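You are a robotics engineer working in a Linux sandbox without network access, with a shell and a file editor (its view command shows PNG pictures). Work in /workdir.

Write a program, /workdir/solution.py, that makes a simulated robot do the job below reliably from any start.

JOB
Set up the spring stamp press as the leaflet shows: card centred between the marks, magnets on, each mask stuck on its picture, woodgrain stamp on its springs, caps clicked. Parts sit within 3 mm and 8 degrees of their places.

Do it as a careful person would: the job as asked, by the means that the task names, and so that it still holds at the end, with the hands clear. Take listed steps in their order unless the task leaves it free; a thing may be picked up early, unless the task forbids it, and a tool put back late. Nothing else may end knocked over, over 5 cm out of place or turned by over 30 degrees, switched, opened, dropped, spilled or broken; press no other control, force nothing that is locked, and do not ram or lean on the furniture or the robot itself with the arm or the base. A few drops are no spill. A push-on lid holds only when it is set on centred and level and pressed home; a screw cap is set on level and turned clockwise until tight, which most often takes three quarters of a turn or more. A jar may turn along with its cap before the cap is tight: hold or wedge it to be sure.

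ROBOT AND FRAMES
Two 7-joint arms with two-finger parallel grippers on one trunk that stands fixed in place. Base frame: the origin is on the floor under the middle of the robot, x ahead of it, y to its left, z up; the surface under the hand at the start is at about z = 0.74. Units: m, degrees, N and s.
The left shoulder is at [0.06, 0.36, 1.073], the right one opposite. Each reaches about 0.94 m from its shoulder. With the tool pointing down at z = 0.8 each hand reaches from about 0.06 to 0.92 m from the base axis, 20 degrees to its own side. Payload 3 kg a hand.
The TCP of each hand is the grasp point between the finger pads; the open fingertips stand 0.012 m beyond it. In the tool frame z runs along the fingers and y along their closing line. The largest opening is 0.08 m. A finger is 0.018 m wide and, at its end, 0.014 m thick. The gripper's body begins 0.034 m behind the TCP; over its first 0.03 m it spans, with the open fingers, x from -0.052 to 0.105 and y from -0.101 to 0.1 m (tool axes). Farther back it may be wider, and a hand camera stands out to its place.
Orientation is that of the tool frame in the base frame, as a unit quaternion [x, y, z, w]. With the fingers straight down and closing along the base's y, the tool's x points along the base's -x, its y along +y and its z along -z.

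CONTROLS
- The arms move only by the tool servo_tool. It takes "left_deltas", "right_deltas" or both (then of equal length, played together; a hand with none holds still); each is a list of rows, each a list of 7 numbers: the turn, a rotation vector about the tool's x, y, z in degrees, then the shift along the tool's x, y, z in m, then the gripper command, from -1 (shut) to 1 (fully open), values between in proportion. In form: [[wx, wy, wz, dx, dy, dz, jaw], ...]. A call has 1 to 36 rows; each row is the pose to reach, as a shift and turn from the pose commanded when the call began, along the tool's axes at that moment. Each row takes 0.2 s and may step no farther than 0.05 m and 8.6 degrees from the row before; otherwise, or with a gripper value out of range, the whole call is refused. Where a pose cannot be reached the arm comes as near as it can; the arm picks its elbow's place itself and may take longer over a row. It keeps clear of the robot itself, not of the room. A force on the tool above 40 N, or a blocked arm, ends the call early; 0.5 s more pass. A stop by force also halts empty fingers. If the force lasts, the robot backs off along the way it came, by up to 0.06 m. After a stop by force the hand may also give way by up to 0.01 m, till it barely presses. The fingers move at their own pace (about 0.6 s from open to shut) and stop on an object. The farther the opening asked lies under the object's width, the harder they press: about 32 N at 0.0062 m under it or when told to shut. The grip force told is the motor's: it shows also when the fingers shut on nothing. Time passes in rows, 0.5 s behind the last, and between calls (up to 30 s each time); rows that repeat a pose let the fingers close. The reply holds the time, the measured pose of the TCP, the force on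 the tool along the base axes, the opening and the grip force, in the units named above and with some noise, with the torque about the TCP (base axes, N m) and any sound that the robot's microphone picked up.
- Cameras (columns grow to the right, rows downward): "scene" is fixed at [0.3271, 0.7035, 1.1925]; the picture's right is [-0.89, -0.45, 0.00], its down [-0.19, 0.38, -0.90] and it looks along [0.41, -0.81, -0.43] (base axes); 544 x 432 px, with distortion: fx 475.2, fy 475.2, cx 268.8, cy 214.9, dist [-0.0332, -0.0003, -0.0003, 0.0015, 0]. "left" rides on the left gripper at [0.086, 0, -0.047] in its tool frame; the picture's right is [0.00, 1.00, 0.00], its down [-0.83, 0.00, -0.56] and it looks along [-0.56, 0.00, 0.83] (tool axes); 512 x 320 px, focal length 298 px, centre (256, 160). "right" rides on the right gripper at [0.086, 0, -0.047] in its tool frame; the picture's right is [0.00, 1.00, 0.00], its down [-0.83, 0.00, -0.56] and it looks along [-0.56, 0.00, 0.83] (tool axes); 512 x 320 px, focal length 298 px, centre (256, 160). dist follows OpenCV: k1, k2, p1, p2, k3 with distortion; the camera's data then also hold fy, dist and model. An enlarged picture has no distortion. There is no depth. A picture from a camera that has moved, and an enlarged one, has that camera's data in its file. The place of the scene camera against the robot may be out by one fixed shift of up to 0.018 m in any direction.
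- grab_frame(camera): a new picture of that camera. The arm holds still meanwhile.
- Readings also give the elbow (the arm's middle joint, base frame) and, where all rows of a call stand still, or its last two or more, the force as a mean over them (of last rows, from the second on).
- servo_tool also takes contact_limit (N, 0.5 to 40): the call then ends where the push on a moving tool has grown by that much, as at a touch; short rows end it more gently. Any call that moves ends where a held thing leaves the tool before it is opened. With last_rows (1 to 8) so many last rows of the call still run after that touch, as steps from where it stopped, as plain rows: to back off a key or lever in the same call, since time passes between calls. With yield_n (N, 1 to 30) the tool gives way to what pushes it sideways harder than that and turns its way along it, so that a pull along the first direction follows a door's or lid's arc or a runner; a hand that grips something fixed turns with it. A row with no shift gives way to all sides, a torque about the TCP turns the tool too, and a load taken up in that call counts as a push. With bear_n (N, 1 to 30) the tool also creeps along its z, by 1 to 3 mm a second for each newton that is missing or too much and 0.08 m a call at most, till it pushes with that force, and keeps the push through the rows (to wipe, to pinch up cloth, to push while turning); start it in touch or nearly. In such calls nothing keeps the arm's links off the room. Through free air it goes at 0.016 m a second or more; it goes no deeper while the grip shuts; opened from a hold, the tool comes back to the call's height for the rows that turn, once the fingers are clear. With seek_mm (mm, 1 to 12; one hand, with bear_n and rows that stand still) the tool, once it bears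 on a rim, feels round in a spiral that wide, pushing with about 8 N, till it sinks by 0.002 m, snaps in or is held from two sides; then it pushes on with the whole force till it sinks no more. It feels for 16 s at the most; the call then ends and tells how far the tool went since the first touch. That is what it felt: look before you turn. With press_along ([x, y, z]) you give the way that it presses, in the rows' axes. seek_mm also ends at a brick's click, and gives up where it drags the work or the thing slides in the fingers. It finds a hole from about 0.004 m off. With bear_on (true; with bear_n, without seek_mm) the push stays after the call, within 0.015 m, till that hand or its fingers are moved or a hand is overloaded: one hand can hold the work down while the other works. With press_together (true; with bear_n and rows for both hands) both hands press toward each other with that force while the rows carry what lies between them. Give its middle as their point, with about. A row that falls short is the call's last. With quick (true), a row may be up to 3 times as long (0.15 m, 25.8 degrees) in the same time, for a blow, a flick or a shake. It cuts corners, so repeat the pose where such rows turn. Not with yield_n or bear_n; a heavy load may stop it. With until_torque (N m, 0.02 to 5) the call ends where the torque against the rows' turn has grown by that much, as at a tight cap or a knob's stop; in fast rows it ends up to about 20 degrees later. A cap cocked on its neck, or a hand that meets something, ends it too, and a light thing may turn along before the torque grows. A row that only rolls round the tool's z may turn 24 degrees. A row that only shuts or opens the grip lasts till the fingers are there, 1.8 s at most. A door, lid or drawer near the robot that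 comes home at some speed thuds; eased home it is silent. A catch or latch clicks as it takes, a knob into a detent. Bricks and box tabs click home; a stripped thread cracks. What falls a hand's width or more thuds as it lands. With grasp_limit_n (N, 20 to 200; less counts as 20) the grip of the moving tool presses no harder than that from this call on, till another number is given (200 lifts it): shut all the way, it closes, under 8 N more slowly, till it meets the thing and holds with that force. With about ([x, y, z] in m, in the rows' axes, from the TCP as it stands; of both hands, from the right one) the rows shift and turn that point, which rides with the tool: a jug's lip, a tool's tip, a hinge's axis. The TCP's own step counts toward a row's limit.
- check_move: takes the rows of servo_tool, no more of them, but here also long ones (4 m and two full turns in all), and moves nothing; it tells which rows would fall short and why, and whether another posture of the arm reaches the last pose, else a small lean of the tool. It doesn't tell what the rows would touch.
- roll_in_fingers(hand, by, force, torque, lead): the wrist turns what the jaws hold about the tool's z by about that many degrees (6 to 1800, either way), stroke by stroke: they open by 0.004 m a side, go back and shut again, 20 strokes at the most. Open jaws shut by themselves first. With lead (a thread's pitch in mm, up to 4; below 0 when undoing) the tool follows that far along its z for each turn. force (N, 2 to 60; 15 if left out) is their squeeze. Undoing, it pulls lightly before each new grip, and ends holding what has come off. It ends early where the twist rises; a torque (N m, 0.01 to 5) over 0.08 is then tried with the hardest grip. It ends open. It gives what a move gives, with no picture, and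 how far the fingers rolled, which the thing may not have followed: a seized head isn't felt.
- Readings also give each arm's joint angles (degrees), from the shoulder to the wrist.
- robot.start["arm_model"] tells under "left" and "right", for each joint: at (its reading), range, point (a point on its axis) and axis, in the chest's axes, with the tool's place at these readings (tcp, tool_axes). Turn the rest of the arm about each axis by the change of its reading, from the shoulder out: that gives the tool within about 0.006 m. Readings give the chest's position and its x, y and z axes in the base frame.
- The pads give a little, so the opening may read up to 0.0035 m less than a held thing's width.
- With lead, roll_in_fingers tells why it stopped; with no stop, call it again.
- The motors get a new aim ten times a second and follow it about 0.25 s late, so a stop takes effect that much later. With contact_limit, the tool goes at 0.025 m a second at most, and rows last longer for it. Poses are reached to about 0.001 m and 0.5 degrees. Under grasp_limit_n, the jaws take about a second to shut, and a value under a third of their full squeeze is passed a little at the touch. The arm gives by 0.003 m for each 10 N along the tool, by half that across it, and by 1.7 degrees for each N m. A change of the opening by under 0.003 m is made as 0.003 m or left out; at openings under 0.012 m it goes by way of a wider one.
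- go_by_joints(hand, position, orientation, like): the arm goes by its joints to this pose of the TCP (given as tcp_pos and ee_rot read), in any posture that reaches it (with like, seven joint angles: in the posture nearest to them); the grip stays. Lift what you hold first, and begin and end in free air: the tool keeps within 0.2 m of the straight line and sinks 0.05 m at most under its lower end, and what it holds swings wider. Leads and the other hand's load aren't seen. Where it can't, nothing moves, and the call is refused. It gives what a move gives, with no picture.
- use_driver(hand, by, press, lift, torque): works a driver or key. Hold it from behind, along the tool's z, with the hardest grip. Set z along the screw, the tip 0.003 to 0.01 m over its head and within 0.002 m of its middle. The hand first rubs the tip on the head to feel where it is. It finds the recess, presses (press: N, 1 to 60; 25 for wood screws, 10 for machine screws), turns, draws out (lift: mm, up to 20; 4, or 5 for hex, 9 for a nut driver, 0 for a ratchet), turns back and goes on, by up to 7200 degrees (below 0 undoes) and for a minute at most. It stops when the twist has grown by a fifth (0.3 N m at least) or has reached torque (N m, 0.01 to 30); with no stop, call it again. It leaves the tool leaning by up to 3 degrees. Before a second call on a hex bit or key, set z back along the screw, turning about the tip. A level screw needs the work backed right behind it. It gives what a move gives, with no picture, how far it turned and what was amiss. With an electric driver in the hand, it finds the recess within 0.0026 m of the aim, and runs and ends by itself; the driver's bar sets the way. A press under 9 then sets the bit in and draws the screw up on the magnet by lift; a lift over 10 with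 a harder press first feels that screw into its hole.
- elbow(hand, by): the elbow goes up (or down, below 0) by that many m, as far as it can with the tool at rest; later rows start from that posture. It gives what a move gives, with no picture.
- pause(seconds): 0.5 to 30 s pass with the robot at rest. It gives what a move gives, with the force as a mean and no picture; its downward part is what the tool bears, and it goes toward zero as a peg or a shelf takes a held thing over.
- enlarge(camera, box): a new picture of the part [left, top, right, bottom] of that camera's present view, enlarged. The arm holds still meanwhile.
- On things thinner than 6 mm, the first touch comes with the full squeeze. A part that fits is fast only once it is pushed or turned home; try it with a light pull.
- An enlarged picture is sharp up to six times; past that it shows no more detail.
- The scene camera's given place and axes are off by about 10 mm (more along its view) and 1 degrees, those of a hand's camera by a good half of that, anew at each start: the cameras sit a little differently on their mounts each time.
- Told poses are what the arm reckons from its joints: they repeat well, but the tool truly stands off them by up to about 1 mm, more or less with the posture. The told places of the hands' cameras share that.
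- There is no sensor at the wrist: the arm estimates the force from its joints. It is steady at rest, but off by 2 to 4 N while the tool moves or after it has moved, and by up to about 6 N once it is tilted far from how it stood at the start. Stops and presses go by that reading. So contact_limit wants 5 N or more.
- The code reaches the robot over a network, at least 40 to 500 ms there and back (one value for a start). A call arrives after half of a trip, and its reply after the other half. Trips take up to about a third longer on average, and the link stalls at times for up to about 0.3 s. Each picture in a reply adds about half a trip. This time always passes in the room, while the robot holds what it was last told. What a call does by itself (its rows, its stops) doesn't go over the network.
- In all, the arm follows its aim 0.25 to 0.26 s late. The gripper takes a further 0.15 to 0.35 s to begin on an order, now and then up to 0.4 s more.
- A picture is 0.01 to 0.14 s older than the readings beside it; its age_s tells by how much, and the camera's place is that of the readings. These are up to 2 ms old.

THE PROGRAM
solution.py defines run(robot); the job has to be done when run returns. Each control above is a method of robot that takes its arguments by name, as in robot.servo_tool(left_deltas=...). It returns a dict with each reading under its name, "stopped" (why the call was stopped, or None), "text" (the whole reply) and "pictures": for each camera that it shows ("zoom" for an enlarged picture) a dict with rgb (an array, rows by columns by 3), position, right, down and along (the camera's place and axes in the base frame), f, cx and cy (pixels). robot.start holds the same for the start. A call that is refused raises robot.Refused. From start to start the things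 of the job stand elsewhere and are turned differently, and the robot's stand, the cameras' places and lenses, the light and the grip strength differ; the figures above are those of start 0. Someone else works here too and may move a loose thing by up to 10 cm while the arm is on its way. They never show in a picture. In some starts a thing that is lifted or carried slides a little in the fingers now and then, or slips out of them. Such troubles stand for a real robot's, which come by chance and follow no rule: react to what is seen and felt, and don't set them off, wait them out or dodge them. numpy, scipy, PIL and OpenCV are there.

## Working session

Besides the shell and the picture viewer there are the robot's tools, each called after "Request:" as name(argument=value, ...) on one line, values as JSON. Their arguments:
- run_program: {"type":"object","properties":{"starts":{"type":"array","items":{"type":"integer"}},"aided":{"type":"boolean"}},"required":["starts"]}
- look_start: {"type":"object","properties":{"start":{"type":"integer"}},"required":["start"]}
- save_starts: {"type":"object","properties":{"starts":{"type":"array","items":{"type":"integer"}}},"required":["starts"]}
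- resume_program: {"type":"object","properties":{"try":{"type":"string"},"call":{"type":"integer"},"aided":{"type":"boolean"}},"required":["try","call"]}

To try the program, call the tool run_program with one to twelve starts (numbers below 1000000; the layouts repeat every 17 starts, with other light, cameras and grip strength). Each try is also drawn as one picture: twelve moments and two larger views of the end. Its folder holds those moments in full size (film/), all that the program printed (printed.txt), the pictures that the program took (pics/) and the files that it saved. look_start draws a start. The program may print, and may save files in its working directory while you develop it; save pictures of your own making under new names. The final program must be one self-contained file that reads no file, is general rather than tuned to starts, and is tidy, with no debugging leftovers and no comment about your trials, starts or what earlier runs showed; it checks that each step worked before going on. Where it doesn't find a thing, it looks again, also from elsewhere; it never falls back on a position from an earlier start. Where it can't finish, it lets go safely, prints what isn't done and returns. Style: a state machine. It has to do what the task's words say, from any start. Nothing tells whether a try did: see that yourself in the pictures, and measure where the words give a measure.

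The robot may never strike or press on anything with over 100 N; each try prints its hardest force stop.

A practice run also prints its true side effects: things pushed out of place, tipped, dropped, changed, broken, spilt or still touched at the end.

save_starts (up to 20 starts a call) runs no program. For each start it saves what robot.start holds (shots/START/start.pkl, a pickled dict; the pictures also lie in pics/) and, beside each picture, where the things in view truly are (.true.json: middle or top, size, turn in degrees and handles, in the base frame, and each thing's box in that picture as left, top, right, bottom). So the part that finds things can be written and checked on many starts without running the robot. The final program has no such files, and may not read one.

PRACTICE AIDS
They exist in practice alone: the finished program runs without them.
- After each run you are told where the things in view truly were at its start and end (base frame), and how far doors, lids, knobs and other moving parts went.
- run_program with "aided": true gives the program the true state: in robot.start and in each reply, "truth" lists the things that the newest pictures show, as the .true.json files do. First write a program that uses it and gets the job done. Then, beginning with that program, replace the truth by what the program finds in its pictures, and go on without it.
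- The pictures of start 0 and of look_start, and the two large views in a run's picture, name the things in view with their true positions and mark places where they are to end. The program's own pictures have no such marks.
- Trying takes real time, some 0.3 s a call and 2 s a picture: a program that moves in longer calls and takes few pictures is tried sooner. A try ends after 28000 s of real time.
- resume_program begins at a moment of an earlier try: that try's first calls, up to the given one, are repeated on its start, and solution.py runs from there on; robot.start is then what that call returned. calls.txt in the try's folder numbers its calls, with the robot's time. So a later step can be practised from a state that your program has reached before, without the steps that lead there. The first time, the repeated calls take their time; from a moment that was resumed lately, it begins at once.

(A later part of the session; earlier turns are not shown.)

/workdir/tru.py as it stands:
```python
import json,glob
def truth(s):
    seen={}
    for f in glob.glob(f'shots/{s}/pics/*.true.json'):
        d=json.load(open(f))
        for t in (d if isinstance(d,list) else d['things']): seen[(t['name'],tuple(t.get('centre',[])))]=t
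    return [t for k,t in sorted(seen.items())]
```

```bash
cd /workdir && cat src/60_arm.py
```

```text
# ---------------------------------------------------------------- the arms

DOWN = turn(y=180)
OPEN = 80 * MM
RULED_OUT = 100             # the cost from which a pose is not used
FINGERTIP = 12.5 * MM
LONGEST_STRETCH = 0.711     # from shoulder to wrist, a little short of a straight arm
BODY = mm(((-22, -101, -60), (22, 101, -33)), ((-33, -101, -110), (33, 101, -60)),
          ((-55, -20, -100), (0, 20, -44)), ((-45, -45, -260), (45, 45, -110)),
          ((0, -8, -90), (92, 8, -60)))
CAMERA_CASE = mm((-8, -14, -33), (20, 14, -5))      # from the lens, along the tool's axes
SPIN = (-103.0, 193.0)      # the wrist's roll, toward the robot's middle, short of its stops


def hand_axes(yaw, tilt=0.0, roll=0.0):
    """Tool axes; at yaw 0 the camera is on the robot's side, and tilt lowers the camera."""
    return turn(z=yaw) @ turn(y=-tilt) @ turn(x=roll) @ DOWN


def finger_boxes(opening):
    """The fingers as boxes in the tool frame, each given by its lowest and highest corner."""
    gap = opening / 2 / MM
    return np.array([np.sort(mm((-half, side * gap, top), (half, side * (gap + thick), end)), 0)
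                     for side in (-1, 1) for half, thick, top, end
                     in ((9, 14, -6, 12.5), (10, 19, -18, -6), (11, 27, -33, -18))])


def box_gaps(boxes, points):
    """How near the points come to each box."""
    outside = np.maximum(boxes[:, :1] - points, points - boxes[:, 1:]).clip(0)
    return np.sqrt((outside ** 2).sum(2).min(1, initial=1.0))


def lowest(pose, boxes):
    """The height of the lowest corner of boxes that are given in that frame."""
    return pose.p[2] + (boxes * pose.axes[2]).min(1).sum(1).min()


class Arm:
    """One arm with its gripper and camera."""

    def __init__(self, robot, side, bench):
        self.robot, self.side, self.bench = robot, side, bench
        self.load = None    # the thing in the fingers and its pose in the tool frame
        start = robot.start
        self.reading = start
        self.jaw = OPEN
        self.inward = -1 if side == "left" else 1
        self.shoulder = (np.array(start["chest position"])
                         + np.array(start["arm_model"][side]["point"][0]) @ start["chest axes"])
        self.home = Pose(self.shoulder + (0.36, -0.06 * self.inward, -0.04), hand_axes(0))
        self.mount = Pose()
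        self.platen = None  # the platen's height as this arm reckons it, once calibrated
        self.heard = []
        self.told_camera = self.pose.inverse() * View(start["pictures"][side], Pose()).told

    @property
    def pose(self):
        return Pose(self.read("tcp_pos"), Rotation.from_quat(self.read("ee_rot")).as_matrix())

    @property
    def camera(self):
        """The camera's pose in the tool frame."""
        return self.told_camera * self.mount

    def read(self, name):
        return self.reading[f"{self.side}_{name}"]

    # -- what it can reach

    def azimuth(self, point):
        return heading(point - self.shoulder)

    def stretch(self, pose):
        flange, along = pose((0, 0, -0.207)), pose.axes[:, 2]
        back = self.shoulder - flange
        across = back - (back @ along) * along
        return norm(back - 0.088 * across / norm(across))

    def split(self, pose):
        """A pose's lean (a rotation vector) and its yaw, counted as the wrist would take it."""
        upright = pose.axes @ DOWN.T
        axis = np.cross(UP, upright[:, 2])
        lean = axis * Pose(axes=upright).tilt / max(norm(axis), 1e-9)
        middle = self.azimuth(pose.p) + self.inward * np.mean(SPIN)
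        return lean, middle + wrap(heading((turn(*-lean) @ upright)[:, 0]) - middle)

    def spin(self, pose):
        return self.inward * (self.split(pose)[1] - self.azimuth(pose.p))

    def strain(self, pose):
        """How hard the arm finds a pose: 0 is easy, infinite is beyond it."""
        stretch, spin = self.stretch(pose), self.spin(pose)
        if stretch > LONGEST_STRETCH or not SPIN[0] <= spin <= SPIN[1]:
            return np.inf
        return 2 * ramp(stretch, 0.685, LONGEST_STRETCH) ** 2 + (spin / 180) ** 2

    def between(self, start, end, step=40 * MM, angle=8.0):
        """Poses on a straight way to `end` that turn the wrist the way round that it can go."""
        (lean0, yaw0), (lean1, yaw1) = self.split(start), self.split(end)
        turning = norm(lean1 - lean0) + abs(yaw1 - yaw0)
        count = int(np.ceil(max(norm(end.p - start.p) / step, turning / angle, 1)))
        return [Pose(start.p + (end.p - start.p) * s,
                     turn(*lean0 + (lean1 - lean0) * s) @ hand_axes(yaw0 + (yaw1 - yaw0) * s))
                for s in np.linspace(0, 1, count + 1)[1:]]

    # -- what it would hit

    def room(self, pose, points, opening):
        """The gaps between the parts of the hand in that pose and their surroundings."""
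        body = np.r_[BODY, [self.camera.p + CAMERA_CASE]]
        near = pose.local(points[apart(points, pose.p) < 0.22])
        return np.r_[box_gaps(np.r_[body, finger_boxes(opening)], near),
                     lowest(pose, body) - self.bench.table - 24 * MM]

    def risk(self, pose, points, opening, lifts=(0, 20, 45)):
        """What speaks against coming down to a pose: 0 is nothing, infinite rules it out."""
        strain = self.strain(pose)
        if strain == np.inf:
            return strain
        gaps = np.min([self.room(pose.shifted(UP * lift * MM), points, opening)
                       for lift in lifts], 0)
        return strain + 3 * (ramp(gaps, 16 * MM, 0) ** 2).sum() + RULED_OUT * (gaps < 2 * MM).sum()

    def best(self, options, points, opening, lifts=(0, 20, 45)):
        """Of (pose, cost) pairs, the one with the least cost and risk together, and that sum."""
        chosen, least = None, RULED_OUT
        for pose, cost in sorted(options, key=lambda option: option[1] + self.strain(option[0])):
            if cost + self.strain(pose) >= least:
                break
            cost += self.risk(pose, points, opening, lifts)
            if cost < least:
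                chosen, least = pose, cost
        return chosen, least

    def headroom(self, pose, points):
        """The smallest gap around the hand and its load on their way through a pose."""
        if self.stretch(pose) > LONGEST_STRETCH + 3 * MM:
            return -1.0
        floor = self.bench.table + 26 * MM
        gaps = [*self.room(pose, points, self.read("opening")),
                lowest(pose, finger_boxes(self.read("opening"))) - floor]
        if self.load:
            bounds, held = self.load[0].bounds[None], pose * self.load[1]
            gaps += [*box_gaps(bounds, held.local(points)), lowest(held, bounds) - floor]
        return min(gaps)

    # -- moving

    def play(self, poses, jaws=None, **options):
        """Goes through poses, one to a row, and tells why it stopped, or None."""
        base = self.pose
        rows = list(zip(poses, jaws or [self.jaw] * len(poses)))
        while rows:
            deltas = []
            while rows and len(deltas) < 36:
                change = base.inverse() * rows[0][0]
                if deltas and norm(turn_of(change.axes)) > 160:
                    break
                last, self.jaw = rows.pop(0)
                deltas.append([*map(float, turn_of(change.axes)), *map(float, change.p),
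                               float(np.clip(2 * self.jaw / OPEN - 1, -1, 1))])
            self.reading = self.robot.servo_tool(**{f"{self.side}_deltas": deltas}, **options)
            self.heard += [self.reading["heard"]] if self.reading.get("heard") else []
            if self.reading["stopped"]:
                return self.reading["stopped"]
            base = last
        return None

    def way(self, *goals, step=40 * MM):
        poses = [goals[0]]
        for goal in goals[1:]:
            poses += self.between(poses[-1], goal, step)
        return poses[1:]

    def go(self, *goals, exact=False):
        """Moves through free air by way of the goals."""
        step = (25 if self.load else 40) * MM
        stopped = self.play(self.way(self.pose, *goals, goals[-1], step=step))
        if not stopped and norm(self.pose.p - goals[-1].p) > (0.4 if exact else 3) * MM:
            stopped = self.play(self.way(self.pose, goals[-1], step=step))
        if stopped:
            raise Trouble(f"the {self.side} arm was stopped: {stopped}")
        if norm(self.pose.p - goals[-1].p) > 4 * MM:
            raise Trouble(f"the {self.side} arm fell short")

    def travel(self, goal, exact=False):
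        """Goes to a pose by the lowest way that keeps the hand and its load clear."""
        points, routes = self.bench.obstacles(), []
        for drawn_in, height in itertools.product((0, 0.25, 0.45), (60, 75, 90, 110, 135, 170, 220)):
            route = [pose.shifted(UP * max(0, self.bench.table + height * MM - pose.p[2]))
                     for pose in (self.pose, goal)]
            if drawn_in:
                route[1:1] = [pose.shifted((self.shoulder - pose.p) * (drawn_in, drawn_in, 0))
                              for pose in route]
            gap = min(self.headroom(pose, points) for pose in self.way(*route, step=15 * MM))
            routes.append((route, gap))
            if gap > 14 * MM:
                break
        self.go(*ranked(routes, -np.inf)[0], goal, exact=exact)

    def feel(self, goal, limit=7, step=1.5 * MM):
        """Creeps to a pose or to the first touch, and tells how far short of the pose it ended."""
        self.play(self.way(self.pose, goal, step=step), contact_limit=limit)
        return norm(self.pose.p - goal.p)

    def ease(self, goal):
        """Goes to a pose on a way that should be free, and tells whether it was."""
        return any(self.feel(goal, step=3 * MM) < 1.5 * MM for _ in range(2))

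    def rise(self, height=45 * MM):
        self.go(self.pose.shifted(UP * height))

    def set_jaw(self, opening, **options):
        self.play([self.pose], [opening], **options)
        return self.read("opening")

    def is_loaded(self):
        return self.load is not None and self.read("opening") > 0.6 * MM

    def check_load(self, width):
        if not -3.5 * MM < self.read("opening") - width < 2 * MM or not self.is_loaded():
            raise Trouble("it is not between the fingers")

    def take(self, thing, pose, width, squeeze):
        self.load = thing, self.pose.inverse() * pose
        self.set_jaw(0, grasp_limit_n=squeeze)
        self.bench.forget(pose.p)
        self.check_load(width)
        if isinstance(thing, Mask) and apart(pose.p, self.bench.press.p) > 0.12:
            self.bench.vacated[self.side].append(pose.p)

    def let_go(self, opening):
        self.load = None
        self.set_jaw(opening)
        self.rise()

    # -- looking

    def aimed(self, target, distance, axes):
        """The tool pose, with these axes, in which the camera looks at a target."""
        return Pose(target - axes @ self.camera((0, 0, distance)), axes)

    def vantage(self, target, distance, yaws=(0, -30, 30, 60), tilts=(-15, -5, 5, 15, 25)):
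        """A clear pose for looking down on a target as steeply as may be, or None."""
        options = [(self.aimed(target, distance,
                               hand_axes(self.azimuth(target) + self.inward * yaw, tilt)),
                    ((tilt + 20) / 25) ** 2 + rank / 4)
                   for rank, yaw in enumerate(yaws) for tilt in tilts]
        return self.best(options, self.bench.obstacles(), self.read("opening"), (-15, 0))[0]

    def look(self, target, distance, **choice):
        """A picture of a target from above, or None where the hand cannot get there."""
        pose = self.vantage(target, distance, **choice)
        if pose is None:
            return None
        self.travel(pose)
        return self.snap()

    def view(self, picture):
        return View(picture, self.mount, self.pose, finger_boxes(self.read("opening") + 2 * MM))

    def snap(self):
        return self.view(self.robot.grab_frame(camera=self.side)["pictures"][self.side])

    def zoom(self, point, width):
        """An enlarged picture whose height takes in `width` round a point."""
        view = self.view(self.robot.start["pictures"][self.side])
        view.pose = self.pose * self.camera
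        share = np.clip(width * view.scale(point) / view.size[1], 1 / 6, 1)
        half = view.size * share / 2
        middle = np.clip(view.pixels(point), half, view.size - half)
        frame = [*map(float, middle - half), *map(float, middle + half)]
        return self.view(self.robot.enlarge(camera=self.side, box=frame)["pictures"]["zoom"])
```

```bash
cd /workdir && cat src/70_steps.py
```

```text
# ---------------------------------------------------------------- the steps of the leaflet

class Grip:
    """A way to hold a thing: the tool's pose in the thing's frame, and the jaws' openings.

    `tips` is the height (mm) of the fingertips over the thing's origin, and `skews` are the
    turns of the thing that the closing jaws put right by themselves.
    """

    def __init__(self, tips, yaw, tilt, width=0, slack=0, skews=(0,)):
        axes, lean = hand_axes(yaw, tilt), np.radians(abs(tilt))
        pads = tips + 6.5 * np.cos(lean) + 9 * np.sin(lean)
        self.pose = Pose(mm(0, 0, pads) - axes @ mm(0, 0, 6), axes)
        self.width, self.wide, self.loose = mm(width, width + slack, width + 7)
        self.cost, self.skews = (tilt / 25) ** 2, skews


class Step:
    """One part of the leaflet: a thing, its place on the press and how it gets there."""

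    side = "right"
    squeeze = 20
    clearance = 22 * MM     # from the thing's place up to where it is first held over it
    TILTS = range(-35, 26, 5)

    def __init__(self, name, thing, place, grips=()):
        self.name, self.thing, self.place, self.grips = name, thing, level(place), grips
        self.found = self.view = self.grip = None

    def target(self, bench):
        return bench.press * self.place

    def goal(self, bench):
        """Where the thing is set down next."""
        return self.target(bench)

    def reach_for(self, arm, pose, held, points, opening, skews=(0,)):
        """The best tool pose for having the thing in a pose, and what speaks against it."""
        return arm.best([(pose * way * level((0, 0, 0), skew) * held, abs(skew) / 10)
                         for way in self.thing.symmetries for skew in skews], points, opening)

    def grip_between(self, arm, start, end):
        """The grip that best suits both poses of the thing, with the tool's pose at the first."""
        points, plans = arm.bench.obstacles(without=self.found.p), []
        for grip in self.grips:
            _, there = self.reach_for(arm, end, grip.pose, points, grip.loose)
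            if there < RULED_OUT:
                tool, here = self.reach_for(arm, start, grip.pose, points, grip.wide, grip.skews)
                plans.append(((grip, tool), -grip.cost - here - there))
        return next(iter(ranked(plans, -RULED_OUT)), None)

    def plan(self, arm):
        return self.grip_between(arm, self.found, self.target(arm.bench))

    def look_again(self, arm):
        """Makes sure from close by that the thing is still there, and refines its pose."""
        view = arm.zoom(self.found(self.thing.middle), self.thing.span)
        pose, _ = self.thing.refine([self.view, view], self.found)
        if support(view, self.thing.model, pose) < self.thing.sure - 0.2:
            raise Trouble(f"the {self.name} is no longer where it was")
        return pose

    def pick(self, arm):
        plan = self.plan(arm)
        if plan is None:
            raise Trouble("no grip on it is within reach and clear of its surroundings")
        self.grip, tool = plan
        arm.jaw = self.grip.wide
        arm.travel(tool.shifted(UP * 45 * MM))
        found = self.look_again(arm)
        tool, self.found = found * self.found.inverse() * tool, found
        arm.go(tool.shifted(UP * 28 * MM), exact=True)
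        if not arm.ease(tool):
            raise Trouble(f"the fingers met something on their way to the {self.name}")
        arm.take(self.thing, tool * self.grip.pose.inverse(), self.grip.width, self.squeeze)
        arm.rise(30 * MM)

    def in_hand(self, arm, view):
        """The thing's pose in the tool frame, as a view shows it between the fingers."""
        thing, held = arm.load
        pose, share = fit([view], thing.model, arm.pose * held, "xyzXYZ", (4, 3, 2, 1.5),
                          damping=0.7)
        return arm.pose.inverse() * pose if share > 0.5 else held

    def carry(self, arm):
        """Brings the thing over its place; gives the tool's pose for seating it."""
        bench = arm.bench
        tool, _ = self.reach_for(arm, self.goal(bench), arm.load[1].inverse(), bench.obstacles(),
                                 self.grip.loose)
        if tool is None:
            raise Trouble(f"the hand cannot bring the {self.name} to its place")
        way = self.goal(bench).inverse() * tool * arm.load[1]
        arm.travel(tool.shifted(UP * self.clearance))
        view = arm.snap()
        arm.check_load(self.grip.width)
        arm.load = self.thing, self.in_hand(arm, view)
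        return self.goal(bench) * way * arm.load[1].inverse()

    def lower(self, arm, tool):
        """Lowers the thing until it bears on its place."""
        arm.go(tool.shifted(UP * self.clearance), tool.shifted(UP * 7 * MM), exact=True)
        if arm.feel(tool.shifted(-UP * 4 * MM)) > 7 * MM:
            raise Trouble(f"the {self.name} met something above its place")

    def seat(self, arm, tool):
        self.lower(arm, tool)
        arm.let_go(self.grip.loose)

    def inspect(self, arm):
        """The thing's pose in the frame of its place, or None where it is not seen there."""
        target = self.target(arm.bench)
        view = arm.zoom(target(self.thing.middle), self.thing.span)
        pose, share = self.thing.verify(view, target)
        return target.inverse() * pose if share > self.thing.sure - 0.15 else None

    def is_right(self, error):
        return norm(error.p) < 2 * MM and abs(error.yaw) < 5


class MagnetStep(Step):
    def __init__(self, name, x, y):
        super().__init__(name, MAGNET, mm(x, y, 1), [Grip(7.5, 0, t, 13, 14) for t in self.TILTS])


class MaskStep(Step):
    side = "left"

    def __init__(self, mask):
        ways = list(itertools.product((0, 180), self.TILTS))
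        super().__init__(mask.name, mask, mask.place + mm(0, 0, 0.6),
                         [Grip(3.5, yaw + 90, tilt, 12, 12) for yaw, tilt in ways]
                         + [Grip(3.5, yaw, tilt, 1.6, 14, range(-30, 31, 10)) for yaw, tilt in ways])
        self.layover = None

    def target(self, bench):
        return bench.press * bench.card * self.place

    def goal(self, bench):
        return self.layover or self.target(bench)

    def plan(self, arm):
        """Where no one grip serves both ends, the mask is first set down in a handier pose."""
        target, self.layover = self.target(arm.bench), None
        plan = super().plan(arm)
        spots = [self.found.p, *arm.bench.vacated[self.side]]
        for skew, spot in itertools.product((0, -40, 40), spots):
            layover = level(spot, target.yaw + skew)
            if not plan and self.grip_between(arm, layover, target):
                plan = self.grip_between(arm, self.found, layover)
                self.layover = layover
        return plan

    def lower(self, arm, tool):
        """Sets the mask down and, on its picture, presses it on with about 10 N."""
        super().lower(arm, tool)
        if not self.layover:
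            arm.play([arm.pose.shifted(-UP * z * MM) for z in (2, 4, 5, 5, 5, 5, 5, 5, 2, 0.5)])


class SpringStep(Step):
    clearance = POST_TIP + 12 * MM

    def __init__(self, name, y):
        super().__init__(name, SPRING, mm(0, y, -4), [Grip(13.5, 0, t, 14, 14) for t in self.TILTS])

    def lower(self, arm, tool):
        arm.go(tool.shifted(UP * self.clearance), exact=True)
        short = arm.feel(tool, step=2.5 * MM)
        if short > POST_TIP - 8 * MM:
            raise Trouble(f"the {self.name} did not go over its post")
        if short > 2 * MM:
            arm.feel(tool, 10)


class BarStep(Step):
    squeeze = 200
    clearance = 31 * MM

    def __init__(self):
        super().__init__(BAR.name, BAR, mm(0, 0, 28.3),
                         [Grip(14.5, yaw, tilt, 30, 24) for yaw in range(0, 180, 15)
                          for tilt in range(-20, 21, 5)])

    def lower(self, arm, tool):
        arm.go(tool.shifted(UP * self.clearance), exact=True)
        short = arm.feel(tool)
        if short > 2 * MM:
            arm.play([arm.pose] * 12, bear_n=7, yield_n=3,
                     press_along=[float(v) for v in -arm.pose.axes[2]])
        if arm.pose.p[2] - tool.p[2] > 18 * MM:
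            raise Trouble("the stamp bar did not go over the posts")

    def is_right(self, error):
        return norm(error.p) < 3 * MM and error.tilt < 3


class CapStep(Step):
    squeeze = 200

    def __init__(self, name, y):
        super().__init__(name, CAP, mm(0, y, 37), [Grip(4.5, 0, t, 18, 14) for t in self.TILTS])
        self.clicked = False

    def lower(self, arm, tool):
        arm.go(tool.shifted(UP * self.clearance), exact=True)
        arm.heard.clear()
        short = arm.feel(tool.shifted(-UP * 10 * MM)) - 10 * MM
        if short > 7 * MM:
            raise Trouble(f"the {self.name} did not go over its post")
        for limit in (16, 28):
            if not arm.heard:
                arm.feel(tool.shifted(-UP * 20 * MM), limit)
        self.clicked = bool(arm.heard)

    def is_right(self, error):
        return self.clicked and norm(error.p) < 3 * MM


class CardStep(Step):
    """The card is pinched where it juts out from its rest, and laid down over its far edge."""

    side = "left"
    squeeze = 200
    BITE, SIDEWAYS, LENGTH = 12 * MM, 40 * MM, 140 * MM
    PROPPED = 117 * MM      # from the card's near edge to the far edge of its rest
    SKID = 7 * MM           # how far the card slides on as it sinks off the finger

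    def __init__(self):
        super().__init__(CARD.name, CARD, mm(0, 0, 1))

    def holding(self, frame, hinge, length, slope, pitch, opening):
        """The tool pose in which the lower pad bears the near edge of a sloping card.

        The card rises at `slope` toward the robot from a hinge at y = `hinge` of a frame, and
        the fingers point `pitch` below the level.
        """
        edge = (self.SIDEWAYS, hinge, 0) + turn(x=-slope) @ (0, -length, 0)
        axes = turn(x=90 - pitch) @ DOWN
        return frame * Pose(edge - axes @ (0, -opening / 2, FINGERTIP - self.BITE), axes)

    def on_rest(self, slope):
        pitch = np.interp(slope, (0, 30), (57, 30))
        return self.holding(self.found, self.PROPPED - self.LENGTH / 2, self.PROPPED, slope, pitch,
                            self.BITE * np.tan(np.radians(pitch - slope)))

    def pick(self, arm):
        arm.jaw = 30 * MM
        arm.travel(self.on_rest(0).nudged((0, 0, -70, 0, 0, 0)))
        self.found = self.look_again(arm)
        tool = self.on_rest(0)
        arm.go(tool.nudged((0, 0, -30, 0, 0, 0)), exact=True)
        if not arm.ease(tool):
            raise Trouble("the fingers met something on their way to the card")
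        arm.set_jaw(0, grasp_limit_n=self.squeeze)
        arm.load = CARD, Pose(mm(40, 0, 70 + 12.5 - 12), (turn(x=90) @ DOWN).T)
        arm.go(*[self.on_rest(slope) for slope in range(2, 31, 2)])
        arm.rise(40 * MM)
        arm.bench.forget(self.found.p)

    def on_platen(self, bench, slope, opening):
        pitch = np.interp(slope, (7.5, 39), (63, 45))
        return self.holding(bench.press, self.LENGTH / 2 - self.SKID, self.LENGTH, slope, pitch,
                            opening)

    def carry(self, arm):
        tool = self.on_platen(arm.bench, 45, 0).shifted(UP * MM)
        arm.travel(tool.shifted(UP * 60 * MM))
        return tool

    def seat(self, arm, tool):
        arm.go(tool.shifted(UP * 10 * MM), tool, exact=True)
        arm.load = None
        arm.set_jaw(30 * MM)
        way = [self.on_platen(arm.bench, slope, 30 * MM) for slope in np.linspace(39, 7.5, 17)]
        back = arm.bench.press.axes @ mm(0, -2, 0.3)
        arm.go(*way, *[way[-1].shifted(back * k) for k in range(1, 7)])
        arm.rise(90 * MM)

    def inspect(self, arm):
        target = self.target(arm.bench)
        pose, share = CARD.verify(arm.snap(), target)
        return target.inverse() * pose if share > CARD.sure else None

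    def is_right(self, error):
        return norm(error.p) < 1.0 * MM and abs(error.yaw) < 0.8

    def centre(self, arm, error):
        """Slides the card to the middle under the tips of the spread fingers."""
        press, opening = arm.bench.press, 66 * MM
        options = [(press * error * level(mm(0, y, 1)) * Grip(0, yaw, tilt).pose,
                    (tilt / 5) ** 2 + (y / 15) ** 2 + abs(abs(yaw) - 90) / 30)
                   for y in (0, -15, -30) for yaw in range(-180, 180, 30) for tilt in (0, 5, 10)]
        tool, _ = arm.best(options, arm.bench.obstacles(), opening)
        if tool is None:
            raise Trouble("the hand cannot reach the card on the press")
        arm.jaw = opening
        arm.travel(tool.shifted(UP * 45 * MM))
        arm.go(tool.shifted(UP * 6 * MM), exact=True)
        arm.feel(tool.shifted(-UP * 6 * MM))
        pressed = arm.pose.shifted(-UP * 4 * MM)
        goal = press * error.inverse() * press.inverse() * pressed
        slide = arm.between(pressed, goal, 1.5 * MM, 1.0)
        arm.play([pressed] * 3 + slide + [goal] * 4 + [goal.shifted(UP * h * MM) for h in (3, 6, 12)])
        arm.rise()


def leaflet():
    """The steps in the leaflet's order."""
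    return [CardStep(), MagnetStep("far magnet", -42, 55), MagnetStep("near magnet", 42, -55),
            *map(MaskStep, MASKS), SpringStep("far spring", 100), SpringStep("near spring", -100),
            BarStep(), CapStep("far cap", 100), CapStep("near cap", -100)]
```

```bash
cd /workdir && cat src/80_job.py x/dev.py x/log.py d0.py ed.py
```

```text
# ---------------------------------------------------------------- the state machine

class Job:
    """Each state is a method that does its work and returns the next state, or None at the end."""

    ATTEMPTS = 6
    KIT = {"left": [CARD, *MASKS], "right": [MAGNET, SPRING, CAP, BAR]}

    def __init__(self, robot):
        self.robot, self.bench = robot, Bench()
        self.arms = {side: Arm(robot, side, self.bench) for side in self.KIT}
        self.steps = leaflet()
        self.arm = self.seating = None
        self.attempts, self.pulled = 0, 0.0

    @property
    def step(self):
        return self.steps[0]

    def run(self):
        state = self.calibrate
        while state:
            try:
                state = state()
            except (Trouble, self.robot.Refused) as trouble:
                print(f"{self.step.name}: {trouble}")
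                state = self.recover

    # -- getting to know the table

    def spots(self, arm):
        """Points spread over the table, beginning on the arm's own side."""
        return [np.array([x, y * -arm.inward, self.bench.table])
                for y in (0.25, 0.0, 0.48, -0.2) for x in (0.64, 0.78, 0.48)]

    def first_sight(self, arm):
        for spot in sorted(self.spots(arm), key=lambda spot: abs(spot[1])):
            view = arm.look(spot, 0.38, tilts=(0, 10, 20))
            pose = view and find_bare_press(view, level(spot + UP * PLATEN_HEIGHT), 0.3,
                                            range(0, 360, 4))
            if pose:
                return view, pose
        raise Trouble("the press is nowhere to be seen")

    def sightings(self, arm):
        """The press as one hand's camera sees it from many sides."""
        found = [self.first_sight(arm)]
        press = level(found[0][1].p, found[0][1].yaw)
        facing = turn(z=arm.azimuth(press.p))
        for yaw, tilt, roll in ((-70, 0, 0), (0, 0, -25), (0, -20, 0), (0, 15, 0), (0, 0, 25),
                                (80, 0, 0)):
            axes = hand_axes(yaw * arm.inward, tilt, roll)
            pose, _ = arm.best([(arm.aimed(press.p, 0.25, facing @ turn(y=-lean) @ axes), lean)
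                                for lean in range(0, 21, 5)], self.bench.obstacles(), 0, (0,))
            if pose:
                arm.travel(pose)
                view = arm.snap()
                found.append((view, find_bare_press(view, press, 0.15, (-2, 0, 2))))
        return [(view, pose) for view, pose in found if pose]

    def survey(self, arm):
        """Looks over the arm's side of the table for the kit and for what stands in the way."""
        bench, axes, views = self.bench, hand_axes(0, 12), []
        eye = bench.press.p + (-0.2, -0.17 * arm.inward, 0.32) - axes @ arm.camera.p
        for shift in ((0, 0, 0), (0, -0.06 * arm.inward, 0), (-0.045, 0, 0)):
            arm.travel(Pose(eye + shift, axes))
            views.append(arm.snap())
        bench.clutter = np.r_[bench.clutter, standing_points(views, bench.table)]
        bench.sweep(bench.press, box((-85, 85), (-105, 105), (0, 50)), 12 * MM)
        bench.note(views[0], self.KIT[arm.side])

    def feel_platen(self, arm):
        """The platen's height, felt with the tips of the shut fingers."""
        press = self.bench.press
        tool, _ = arm.best([(press * level(mm(x, y, 0)) * Grip(0, yaw, 0).pose, 0)
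                            for x in (-35, 0, 35) for y in (0, -50) for yaw in range(0, 360, 45)],
                           self.bench.obstacles(), 0)
        if tool is None:
            return None
        arm.travel(tool.shifted(UP * 60 * MM))
        arm.go(tool.shifted(UP * 12 * MM))
        short = arm.feel(tool.shifted(-UP * 8 * MM))
        height = arm.pose.p[2] - FINGERTIP
        arm.rise(60 * MM)
        return height if 2 * MM < short < 14 * MM else None

    def calibrate(self):
        for arm in self.arms.values():
            arm.jaw = 0
            arm.go(arm.home)
        for side in ("right", "left"):
            if self.arms[side].platen is None:
                arm = self.take_up(side)
                sightings = self.sightings(arm)
                arm.mount, press, error = calibrated(sightings)
                if len(sightings) < 5 or error > 0.3:
                    arm.mount = Pose()
                    raise Trouble("the pictures of the press do not agree")
                self.bench.put_press(press)
                self.survey(arm)
                arm.mount, press, _ = calibrated(sightings, self.feel_platen(arm))
                arm.platen = press.p[2]
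                self.bench.put_press(press)
        return self.draw_nearer

    def draw_nearer(self):
        """Where the far end of the press is at the end of the arms' reach, pulls it in a little."""
        arm, bench = self.arm, self.bench
        beyond = max(apart(bench.press(mm(0, 100, 0)), self.arms["right"].shoulder),
                     apart(bench.press(mm(20, 50, 0)), self.arms["left"].shoulder)) - 0.82
        pull = min(1.2 * beyond, 42 * MM - self.pulled)
        points = bench.press.local(bench.obstacles())
        ahead = points[(abs(points[:, 0]) < 88 * MM) & (points[:, 1] < -118 * MM), 1]
        pull = min(pull, -128 * MM - ahead.max(initial=-1))
        tool, _ = arm.best([(bench.press * level(mm(0, -100, 0)) * Grip(12, yaw, 10).pose, 0)
                            for yaw in range(0, 360, 30)], bench.obstacles(), 26 * MM)
        if pull > 10 * MM and tool:
            self.pulled += pull
            arm.jaw = 26 * MM
            arm.travel(tool.shifted(UP * 55 * MM))
            if arm.ease(tool):
                arm.set_jaw(0, grasp_limit_n=20)
                arm.feel(tool.shifted(bench.press.axes @ (0, -pull, 0)), 20, 3 * MM)
                bench.put_press(bench.press.shifted((arm.pose.p - tool.p) * (1, 1, 0)))
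            arm.let_go(26 * MM)
            self.locate_press()
        return self.find

    def take_up(self, side):
        """Makes that arm the working one, with the other one out of its way."""
        if self.arm and self.arm.side != side:
            self.arm.travel(self.arm.home)
        self.arm = self.arms[side]
        return self.arm

    def locate_press(self):
        """Looks at the press, which is loose, and leaves the camera over it."""
        arm, bench = self.arm, self.bench
        last = level((*bench.press.p[:2], arm.platen), bench.press.yaw)
        for distance, yaw in ((0.24, 0), (0.3, 45), (0.38, 0), (0.38, -45)):
            view = arm.look(last.p, distance, yaws=(yaw, yaw + 30))
            for anew in (False, True) if view else ():
                guess = guess_press(view, last, 0.25, range(-40, 41, 4)) if anew else last
                pose, share = fit([view], covered_press_model, guess, "xyZ", (6, 3, 1.5))
                if share > 0.6:
                    bench.put_press(pose)
                    if apart(pose.p, last.p) < 20 * MM:
                        return
                    last = pose
                    break
        raise Trouble("the press is not where it was")

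    # -- one step of the leaflet

    def begin(self):
        self.attempts = 0
        if self.step.side != self.arm.side:
            self.take_up(self.step.side)
            self.locate_press()
        return self.find

    def find(self):
        """Looks for the step's thing where it was last seen, and then all over the table."""
        arm, bench, thing = self.arm, self.bench, self.step.thing
        spots, tried = [pose.p for pose in bench.seen.get(thing, [])[:3]] + self.spots(arm), []
        while spots and len(tried) < 20:
            tried.append(spots.pop(0))
            view = arm.look(tried[-1], 0.24 + thing.span / 5)
            if view is None:
                continue
            bench.note(view, self.KIT[arm.side])
            for guess in bench.seen[thing][:5]:
                if view.shows(guess(1.3 * thing.bounds)).all():
                    close = arm.zoom(guess(thing.middle), thing.span)
                    pose, share = thing.settle([close], guess)
                    if share > thing.sure and -8 * MM < pose.p[2] - bench.table < 40 * MM:
                        self.step.found, self.step.view = pose, close
                        return self.pick
                elif apart(tried + spots[:3], guess.p).min() > 30 * MM:
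                    spots.insert(0, guess.p)
        raise Trouble("it is nowhere to be seen")

    def pick(self):
        self.step.pick(self.arm)
        return self.carry

    def carry(self):
        self.seating = self.step.carry(self.arm)
        return self.seat

    def seat(self):
        self.step.seat(self.arm, self.seating)
        return self.check

    def check(self):
        step, bench = self.step, self.bench
        self.locate_press()
        self.error = step.inspect(self.arm)
        if self.error is None:
            return self.retry(self.find)
        if step.thing is CARD:
            bench.card = step.place * self.error
        if not step.is_right(self.error):
            bench.seen[step.thing] = [step.target(bench) * self.error]
            return self.retry(self.centre if step.thing is CARD else self.find)
        bench.seated.append((step.thing, bench.press.inverse() * step.target(bench)))
        bench.forget(step.target(bench).p)
        self.steps.pop(0)
        return self.begin if self.steps else self.finish

    def centre(self):
        self.bench.seen[CARD] = []
        self.step.centre(self.arm, self.error)
        return self.check

    # -- when something has gone wrong

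    def retry(self, state):
        self.attempts += 1
        return state if self.attempts < self.ATTEMPTS else self.finish

    def recover(self):
        self.attempts += 1
        if self.attempts >= self.ATTEMPTS:
            return self.finish if self.attempts == self.ATTEMPTS else None
        if self.arms["left"].platen is None:
            return self.calibrate
        self.arm.rise(30 * MM)
        return self.carry if self.arm.is_loaded() else self.check

    def finish(self):
        for arm in self.arms.values():
            arm.travel(arm.home)
        if self.steps:
            print("Not done:", ", ".join(step.name for step in self.steps))
        return None


def run(robot):
    Job(robot).run()
import pickle
np.set_printoptions(precision=4,suppress=True,linewidth=200)
def fmt(p): return 'None' if p is None else '(%.1f %.1f %.1f | %.1f t%.1f)'%(*(p.p*1e3),p.yaw,p.tilt)
class Rec:
    def __init__(s,robot): s.r=robot; s.start=robot.start; s.Refused=robot.Refused; s.log=[]; s.tag=''; s.truth={}; s.last=[]; s.note(robot.start)
    def note(s,r):
        if r.get('truth'): s.last=r['truth']
        for name in {t['name'] for t in r.get('truth') or []}:
            new=[t for t in r['truth'] if t['name']==name]
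            if len(new)>=len(s.truth.get(name,[])): s.truth[name]=new
    def T(s,n): return [t for k,v in s.truth.items() if n in k for t in v]
    def now(s,n): return ' '.join('(%.1f %.1f %.1f y%.1f t%.0f)'%(*np.array(t['centre'])*1e3,t['yaw'],t.get('tilt',0)) for t in s.last if n in t['name'])
    def __getattr__(s,n):
        def f(**k):
            r=getattr(s.r,n)(**k); s.note(r)
            for p in (r.get('pictures') or {}).values(): s.log.append(dict(tag=s.tag,side=k.get('camera'),pic=p,truth=r.get('truth')))
            return r
        return f
def rep(a,t):
    r=a.reading; print(t,r['clock'],np.array(a.read('tcp_pos'))*1e3,'F',a.read('ft_force'),'op',a.read('opening'),a.read('grip_force'),(r['stopped'] or '')[:70],r.get('heard',''))
def _tap(cls,name,fn):
    old=getattr(cls,name)
    def new(s,*a,**k):
        r=old(s,*a,**k); fn(s,r,*a); return r
    new.__name__=name; setattr(cls,name,new)
TN={'magnet':'knob magnet','spring':'coil','cap':'post cap','card':'card panel','stamp bar':'stamp bar'}
def tru(robot,thing,near):
    T=[t for t in robot.last if TN.get(thing.name,thing.name) in t['name']]
    if not T: return '?'
    t=min(T,key=lambda t:norm(np.array(t['centre'])-near.p)); c=near(mm(0,0,{'magnet':10,'spring':16,'cap':9,'card':-.5,'stamp bar':15.5}.get(thing.name,8)))
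    return 'err(%.1f %.1f %.1f y%.1f t%.0f/%.0f)'%(*(c-t['centre'])*1e3,0 if isinstance(thing,Round) else wrap(near.yaw-t['yaw']),near.tilt,t.get('tilt',0))
def run(robot):
    robot=Rec(robot); J=Job(robot); out=open('log.txt','w')
    def say(*a): print('%4.0f'%max(x.reading['clock'] for x in J.arms.values()),*a,file=out,flush=True)
    def wrapstate(n):
        old=getattr(Job,n)
        def new(s):
            robot.tag=n+':'+(s.steps[0].name if s.steps else ''); st=s.steps[0] if s.steps else None
            try: r=old(s)
            except Exception as e: say('!!',robot.tag,repr(e)[:200]); raise
            if n=='find': say(robot.tag,fmt(st.found),tru(robot,st.thing,st.found))
            if n=='pick': say('  pick',fmt(st.found),tru(robot,st.thing,st.found),'op',s.arm.read('opening'),'hand yaw %.0f tilt %.0f'%(wrap(s.arm.split(s.arm.pose)[1]),np.degrees(np.arcsin(s.arm.pose.axes[2,0]))*-1),'layover' if getattr(st,'layover',None) else '')
            if n=='carry' and st.grip: say('  held',fmt(st.grip.pose*s.arm.load[1]),tru(robot,st.thing,s.arm.pose*s.arm.load[1]),'op',s.arm.read('opening'))
            if n=='check': say('  check',fmt(s.error),s.error and tru(robot,st.thing,st.target(s.bench)*s.error),'press',fmt(s.bench.press),'->',r.__name__)
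            if n in('calibrate','draw_nearer'): say(n,fmt(s.bench.press),robot.now('stamp press'),[round(a.platen*1e3,1) for a in s.arms.values()])
            return r
        new.__name__=n; setattr(Job,n,new)
    for n in 'calibrate draw_nearer begin find pick carry seat check centre recover finish'.split(): wrapstate(n)
    def felt(a,r,goal,*k):
        if robot.tag.startswith('seat') or r>.0015: say('    feel short %.1f'%(r*1e3),a.reading.get('heard',''),a.read('ft_force'))
    _tap(Arm,'feel',felt)
    def played(a,r,*k):
        if r and 'changed by as much' not in r: say('    STOP',r[:200])
        elif a.reading.get('heard') and not robot.tag.endswith('cap'): say('    HEARD',a.reading['heard'])
    _tap(Arm,'play',played)
    oldview=Arm.view
    def view(a,p):
        v=oldview(a,p)
        if robot.log and robot.log[-1]['pic'] is p: robot.log[-1].update(mount=(a.mount.p,a.mount.axes),tool=(a.pose.p,a.pose.axes),fingers=v.fingers,press=J.bench.press and (J.bench.press.p,J.bench.press.axes),load=a.load and (a.load[1].p,a.load[1].axes))
        return v
    Arm.view=view
    try: J.run()
    finally: pickle.dump(dict(log=robot.log,clutter=J.bench.clutter),open('data.pkl','wb'))
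from sol import *
import sol,pickle,time,json,glob
from PIL import Image
from dev import load
from tru import truth
np.set_printoptions(precision=4,suppress=True,linewidth=200)
def show(view,model=None,pose=None,k=2,reach=2):
    im=cv2.resize((view.rgb*255).astype(np.uint8),None,fx=k,fy=k,interpolation=cv2.INTER_CUBIC)
    for m,p in ([(model,pose)] if callable(model) else model or []):
        if p is None: continue
        for part in m(view,p):
            t=Trace(view,p,reach*MM,*part)
            for e in view.pixels(p(part[0])):
                e=np.clip((e+.5)*k-.5,-5000,5000); cv2.line(im,tuple(np.round(e[0]*16).astype(int)),tuple(np.round(e[1]*16).astype(int)),(255,0,255),1,cv2.LINE_AA,4)
            for q in t.found: cv2.circle(im,tuple(np.round(((q+.5)*k-.5)*16).astype(int)),16,(0,255,0),-1,cv2.LINE_AA,4)
    return im
def montage(ims,cols,out='v/a.png'):
    ims=[(np.dstack([i]*3) if i.ndim==2 else i) for i in ims]; ims=[(np.clip(i,0,1)*255).astype(np.uint8) if i.dtype!=np.uint8 else i for i in ims]
    h=max(i.shape[0] for i in ims); w=max(i.shape[1] for i in ims); M=np.zeros((h*((len(ims)+cols-1)//cols),w*cols,3),np.uint8)
    for n,i in enumerate(ims): M[h*(n//cols):h*(n//cols)+i.shape[0],w*(n%cols):w*(n%cols)+i.shape[1]]=i
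    Image.fromarray(M).save(out)
def fmt(p): return 'None' if p is None else '(%.1f %.1f %.1f | %.1f t%.1f)'%(*(p.p*1e3),p.yaw,p.tilt)
def data(run):
    D=pickle.load(open(run+'/data.pkl','rb'))
    for h in ('left','right'):
        D[h]={k:Pose(*v) for k,v in D[h].items()}
    return D
def views(D,tag,side=None):
    return [View(e['pic'],D[e['side']]['mount']) for e in D['log'] if e['tag'].startswith(tag) and side in (None,e['side'])]
def runs(): return sorted(set(f[:-9] for f in glob.glob('runs/009*/data.pkl')+glob.glob('runs/010*/data.pkl')),key=lambda r:int(r.split('start')[1]))
def logged(run):
    import glob as G
    D=pickle.load(open(G.glob('runs/%s*'%run)[0]+'/data.pkl','rb')); out=[]
    for e in D['log']:
        if 'mount' not in e: continue
        v=View(e['pic'],Pose(*e['mount']),Pose(*e['tool']),e['fingers']); v.tag=e['tag']; v.truth=e['truth']; v.side=e['side']
        v.press=e['press'] and Pose(*e['press']); v.load=e['load'] and Pose(*e['load']); out.append(v)
    return out
def tagged(V,t): return [v for v in V if v.tag.startswith(t)]
def edit(f,*pairs):
    t=open(f).read()
    for a,b in zip(pairs[::2],pairs[1::2]):
        assert t.count(a)==1,(t.count(a),a)
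        t=t.replace(a,b)
    open(f,'w').write(t)
def between(f,a,b,new):
    t=open(f).read(); assert t.count(a)==1,(t.count(a),a)
    i=t.index(a); j=t.index(b,i) if b else len(t)
    open(f,'w').write(t[:i]+new+t[j:])
```

View /workdir/start0/pics/000_scene.png

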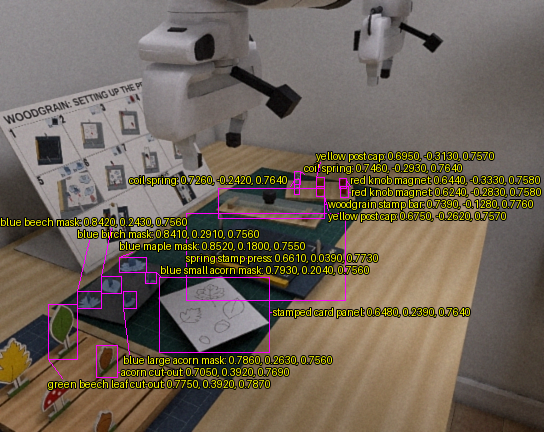

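```bash
cd /workdir && ls runs runs/013_start1 && cat runs/013_start1/log.txt && python3 -c "
from tru import truth
for t in truth(0): print(t)
" | cut -c1-330
```

```text
runs:
002_start1
003_start6
004_start6
005_start6
006_start6
007_start6
008_start6
009_start4
009_start8
010_start0
010_start1
010_start10
010_start12
010_start13
010_start14
010_start15
010_start2
010_start6
010_start7
010_start9
011_start1
012_start1
013_start1

runs/013_start1:
calls.txt
data.pkl
film
film.png
log.txt
pics
printed.txt
solution.py
  45     feel short 8.1  [0.4, 0.3, 0.8]
  92     feel short 7.4  [1.5, 1.1, 0.9]
  94 calibrate (606.5 -7.9 755.7 | -88.9 t0.0) (607.0 -8.0 773.0 y-89.0 t0) [np.float64(755.7), np.float64(755.8)]
  94 draw_nearer (606.5 -7.9 755.7 | -88.9 t0.0) (607.0 -8.0 773.0 y-89.0 t0) [np.float64(755.7), np.float64(755.8)]
  99 find:card (516.3 159.1 765.6 | -88.4 t0.0) err(-0.7 0.1 1.1 y-0.4 t0/0)
 119   pick (516.5 159.1 765.2 | -88.4 t0.0) err(-11.5 0.1 -60.3 y-0.4 t0/29) op 0.0 hand yaw -89 tilt -0 
 135   check (6.0 9.1 0.0 | 6.9 t0.0) err(-0.1 0.5 0.2 y0.1 t0/0) press (606.7 -7.7 755.7 | -88.9 t0.0) -> centre
 142     feel short 5.6  [2.1, 0.9, 1.2]
 150   check (0.8 2.1 0.0 | 3.8 t0.0) err(-0.3 0.8 0.2 y-0.1 t0/0) press (606.6 -7.5 755.7 | -88.9 t0.0) -> centre
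 157     feel short 5.6  [0.5, 1.0, 0.6]
 164   check (0.5 2.5 0.0 | 3.5 t0.0) err(0.0 0.9 0.2 y-0.4 t0/0) press (606.6 -7.7 755.7 | -88.9 t0.0) -> centre
 171     feel short 5.7  [1.2, -0.4, 2.3]
 178   check (0.2 0.9 0.0 | 2.5 t0.0) err(-0.3 1.0 0.2 y-0.4 t0/0) press (606.7 -7.9 755.7 | -89.0 t0.0) -> centre
 184     feel short 5.5  [0.4, -0.9, 1.3]
 191   check (0.2 0.5 0.0 | 1.7 t0.0) err(0.0 1.1 0.2 y-0.2 t0/0) press (606.5 -7.7 755.7 | -88.9 t0.0) -> centre
 198     feel short 5.6  [1.0, 1.3, 1.3]
 205   check (0.7 1.2 0.0 | 1.0 t0.0) err(-0.2 0.7 0.2 y0.1 t0/0) press (606.6 -7.6 755.7 | -88.9 t0.0) -> finish
{'name': 'acorn cut-out', 'centre': [0.705, 0.392, 0.769], 'size': [0.028, 0.003, 0.048], 'yaw': -90.0, 'tilt': 0, 'foot_top_z': [0.745, 0.793], 'box': [390, 127, 424, 147]}
{'name': 'blue beech mask', 'centre': [0.842, 0.243, 0.756], 'size': [0.034, 0.037, 0.017], 'yaw': -72.0, 'tilt': 0, 'foot_top_z': [0.747, 0.764], 'box': [259, 199, 281, 222]}
{'name': 'blue birch mask', 'centre': [0.841, 0.291, 0.756], 'size': [0.033, 0.034, 0.017], 'yaw': -57.0, 'tilt': 0, 'foot_top_z': [0.747, 0.764], 'box': [295, 202, 316, 221]}
{'name': 'blue large acorn mask', 'centre': [0.786, 0.263, 0.756], 'size': [0.023, 0.022, 0.017], 'yaw': -97.0, 'tilt': 0, 'foot_top_z': [0.747, 0.764], 'box': [278, 174, 296, 189]}
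{'name': 'blue maple mask', 'centre': [0.852, 0.18, 0.755], 'size': [0.047, 0.04, 0.017], 'yaw': -123.0, 'tilt': 0, 'foot_top_z': [0.747, 0.764], 'box': [213, 204, 241, 226]}
{'name': 'blue small acorn mask', 'centre': [0.793, 0.204, 0.756], 'size': [0.012, 0.019, 0.017], 'yaw': -72.0, 'tilt': 0, 'foot_top_z': [0.747, 0.764], 'box': [237, 179, 247, 194]}
{'name': 'coil spring', 'centre': [0.726, -0.242, 0.764], 'size': [0.014, 0.014, 0.032], 'yaw': -68.0, 'tilt': 0, 'foot_top_z': [0.748, 0.78]}
{'name': 'coil spring', 'centre': [0.746, -0.293, 0.764], 'size': [0.014, 0.014, 0.032], 'yaw': -68.0, 'tilt': 0, 'foot_top_z': [0.748, 0.78]}
{'name': 'green beech leaf cut-out', 'centre': [0.775, 0.392, 0.787], 'size': [0.035, 0.003, 0.084], 'yaw': -90.0, 'tilt': 0, 'foot_top_z': [0.745, 0.829], 'box': [377, 176, 420, 220]}
{'name': 'red knob magnet', 'centre': [0.624, -0.283, 0.758], 'size': [0.019, 0.019, 0.02], 'yaw': -68.0, 'tilt': 0, 'foot_top_z': [0.748, 0.768]}
{'name': 'red knob magnet', 'centre': [0.644, -0.333, 0.758], 'size': [0.019, 0.019, 0.02], 'yaw': -68.0, 'tilt': 0, 'foot_top_z': [0.748, 0.768]}
{'name': 'spring stamp press', 'centre': [0.661, 0.039, 0.773], 'size': [0.17, 0.236, 0.066], 'yaw': -93.0, 'tilt': 0, 'foot_top_z': [0.74, 0.806], 'box': [0, 0, 177, 195]}
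{'name': 'stamped card panel', 'centre': [0.648, 0.239, 0.764], 'size': [0.108, 0.14, 0.001], 'yaw': -120.0, 'tilt': 0, 'foot_top_z': [0.764, 0.765], 'box': [196, 0, 358, 155]}
{'name': 'woodgrain stamp bar', 'centre': [0.739, -0.128, 0.776], 'size': [0.052, 0.228, 0.038], 'yaw': -84.0, 'tilt': 0, 'foot_top_z': [0.757, 0.795], 'box': [0, 172, 35, 227]}
{'name': 'yellow post cap', 'centre': [0.675, -0.262, 0.757], 'size': [0.018, 0.018, 0.018], 'yaw': -68.0, 'tilt': 0, 'foot_top_z': [0.748, 0.766]}
{'name': 'yellow post cap', 'centre': [0.695, -0.313, 0.757], 'size': [0.018, 0.018, 0.018], 'yaw': -68.0, 'tilt': 0, 'foot_top_z': [0.748, 0.766]}
```

```bash
cd /workdir && head -5 runs/013_start1/calls.txt | cut -c1-200; tail -12 runs/013_start1/calls.txt | cut -c1-200; wc -l runs/013_start1/calls.txt; cat runs/013_start1/printed.txt | head; du -sh runs; df -h . | tail -1
```

```text
1 2.4 s servo_tool
2 4.5 s servo_tool
3 7.7 s servo_tool
4 7.8 s grab_frame
5 12.3 s servo_tool
107 191.5 s grab_frame
108 194.2 s servo_tool
109 195.2 s servo_tool
110 195.9 s servo_tool
111 198.1 s servo_tool
112 201.1 s servo_tool
113 202.2 s servo_tool
114 204.8 s servo_tool
115 204.9 s grab_frame
116 205.0 s grab_frame
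117 208.7 s servo_tool
118 210.1 s servo_tool
118 runs/013_start1/calls.txt
Not done: card, far magnet, near magnet, beech mask, birch mask, maple mask, small acorn mask, large acorn mask, far spring, near spring, stamp bar, far cap, near cap
550M	runs
/dev/vda        252G  2.0G   80G   3% /
```

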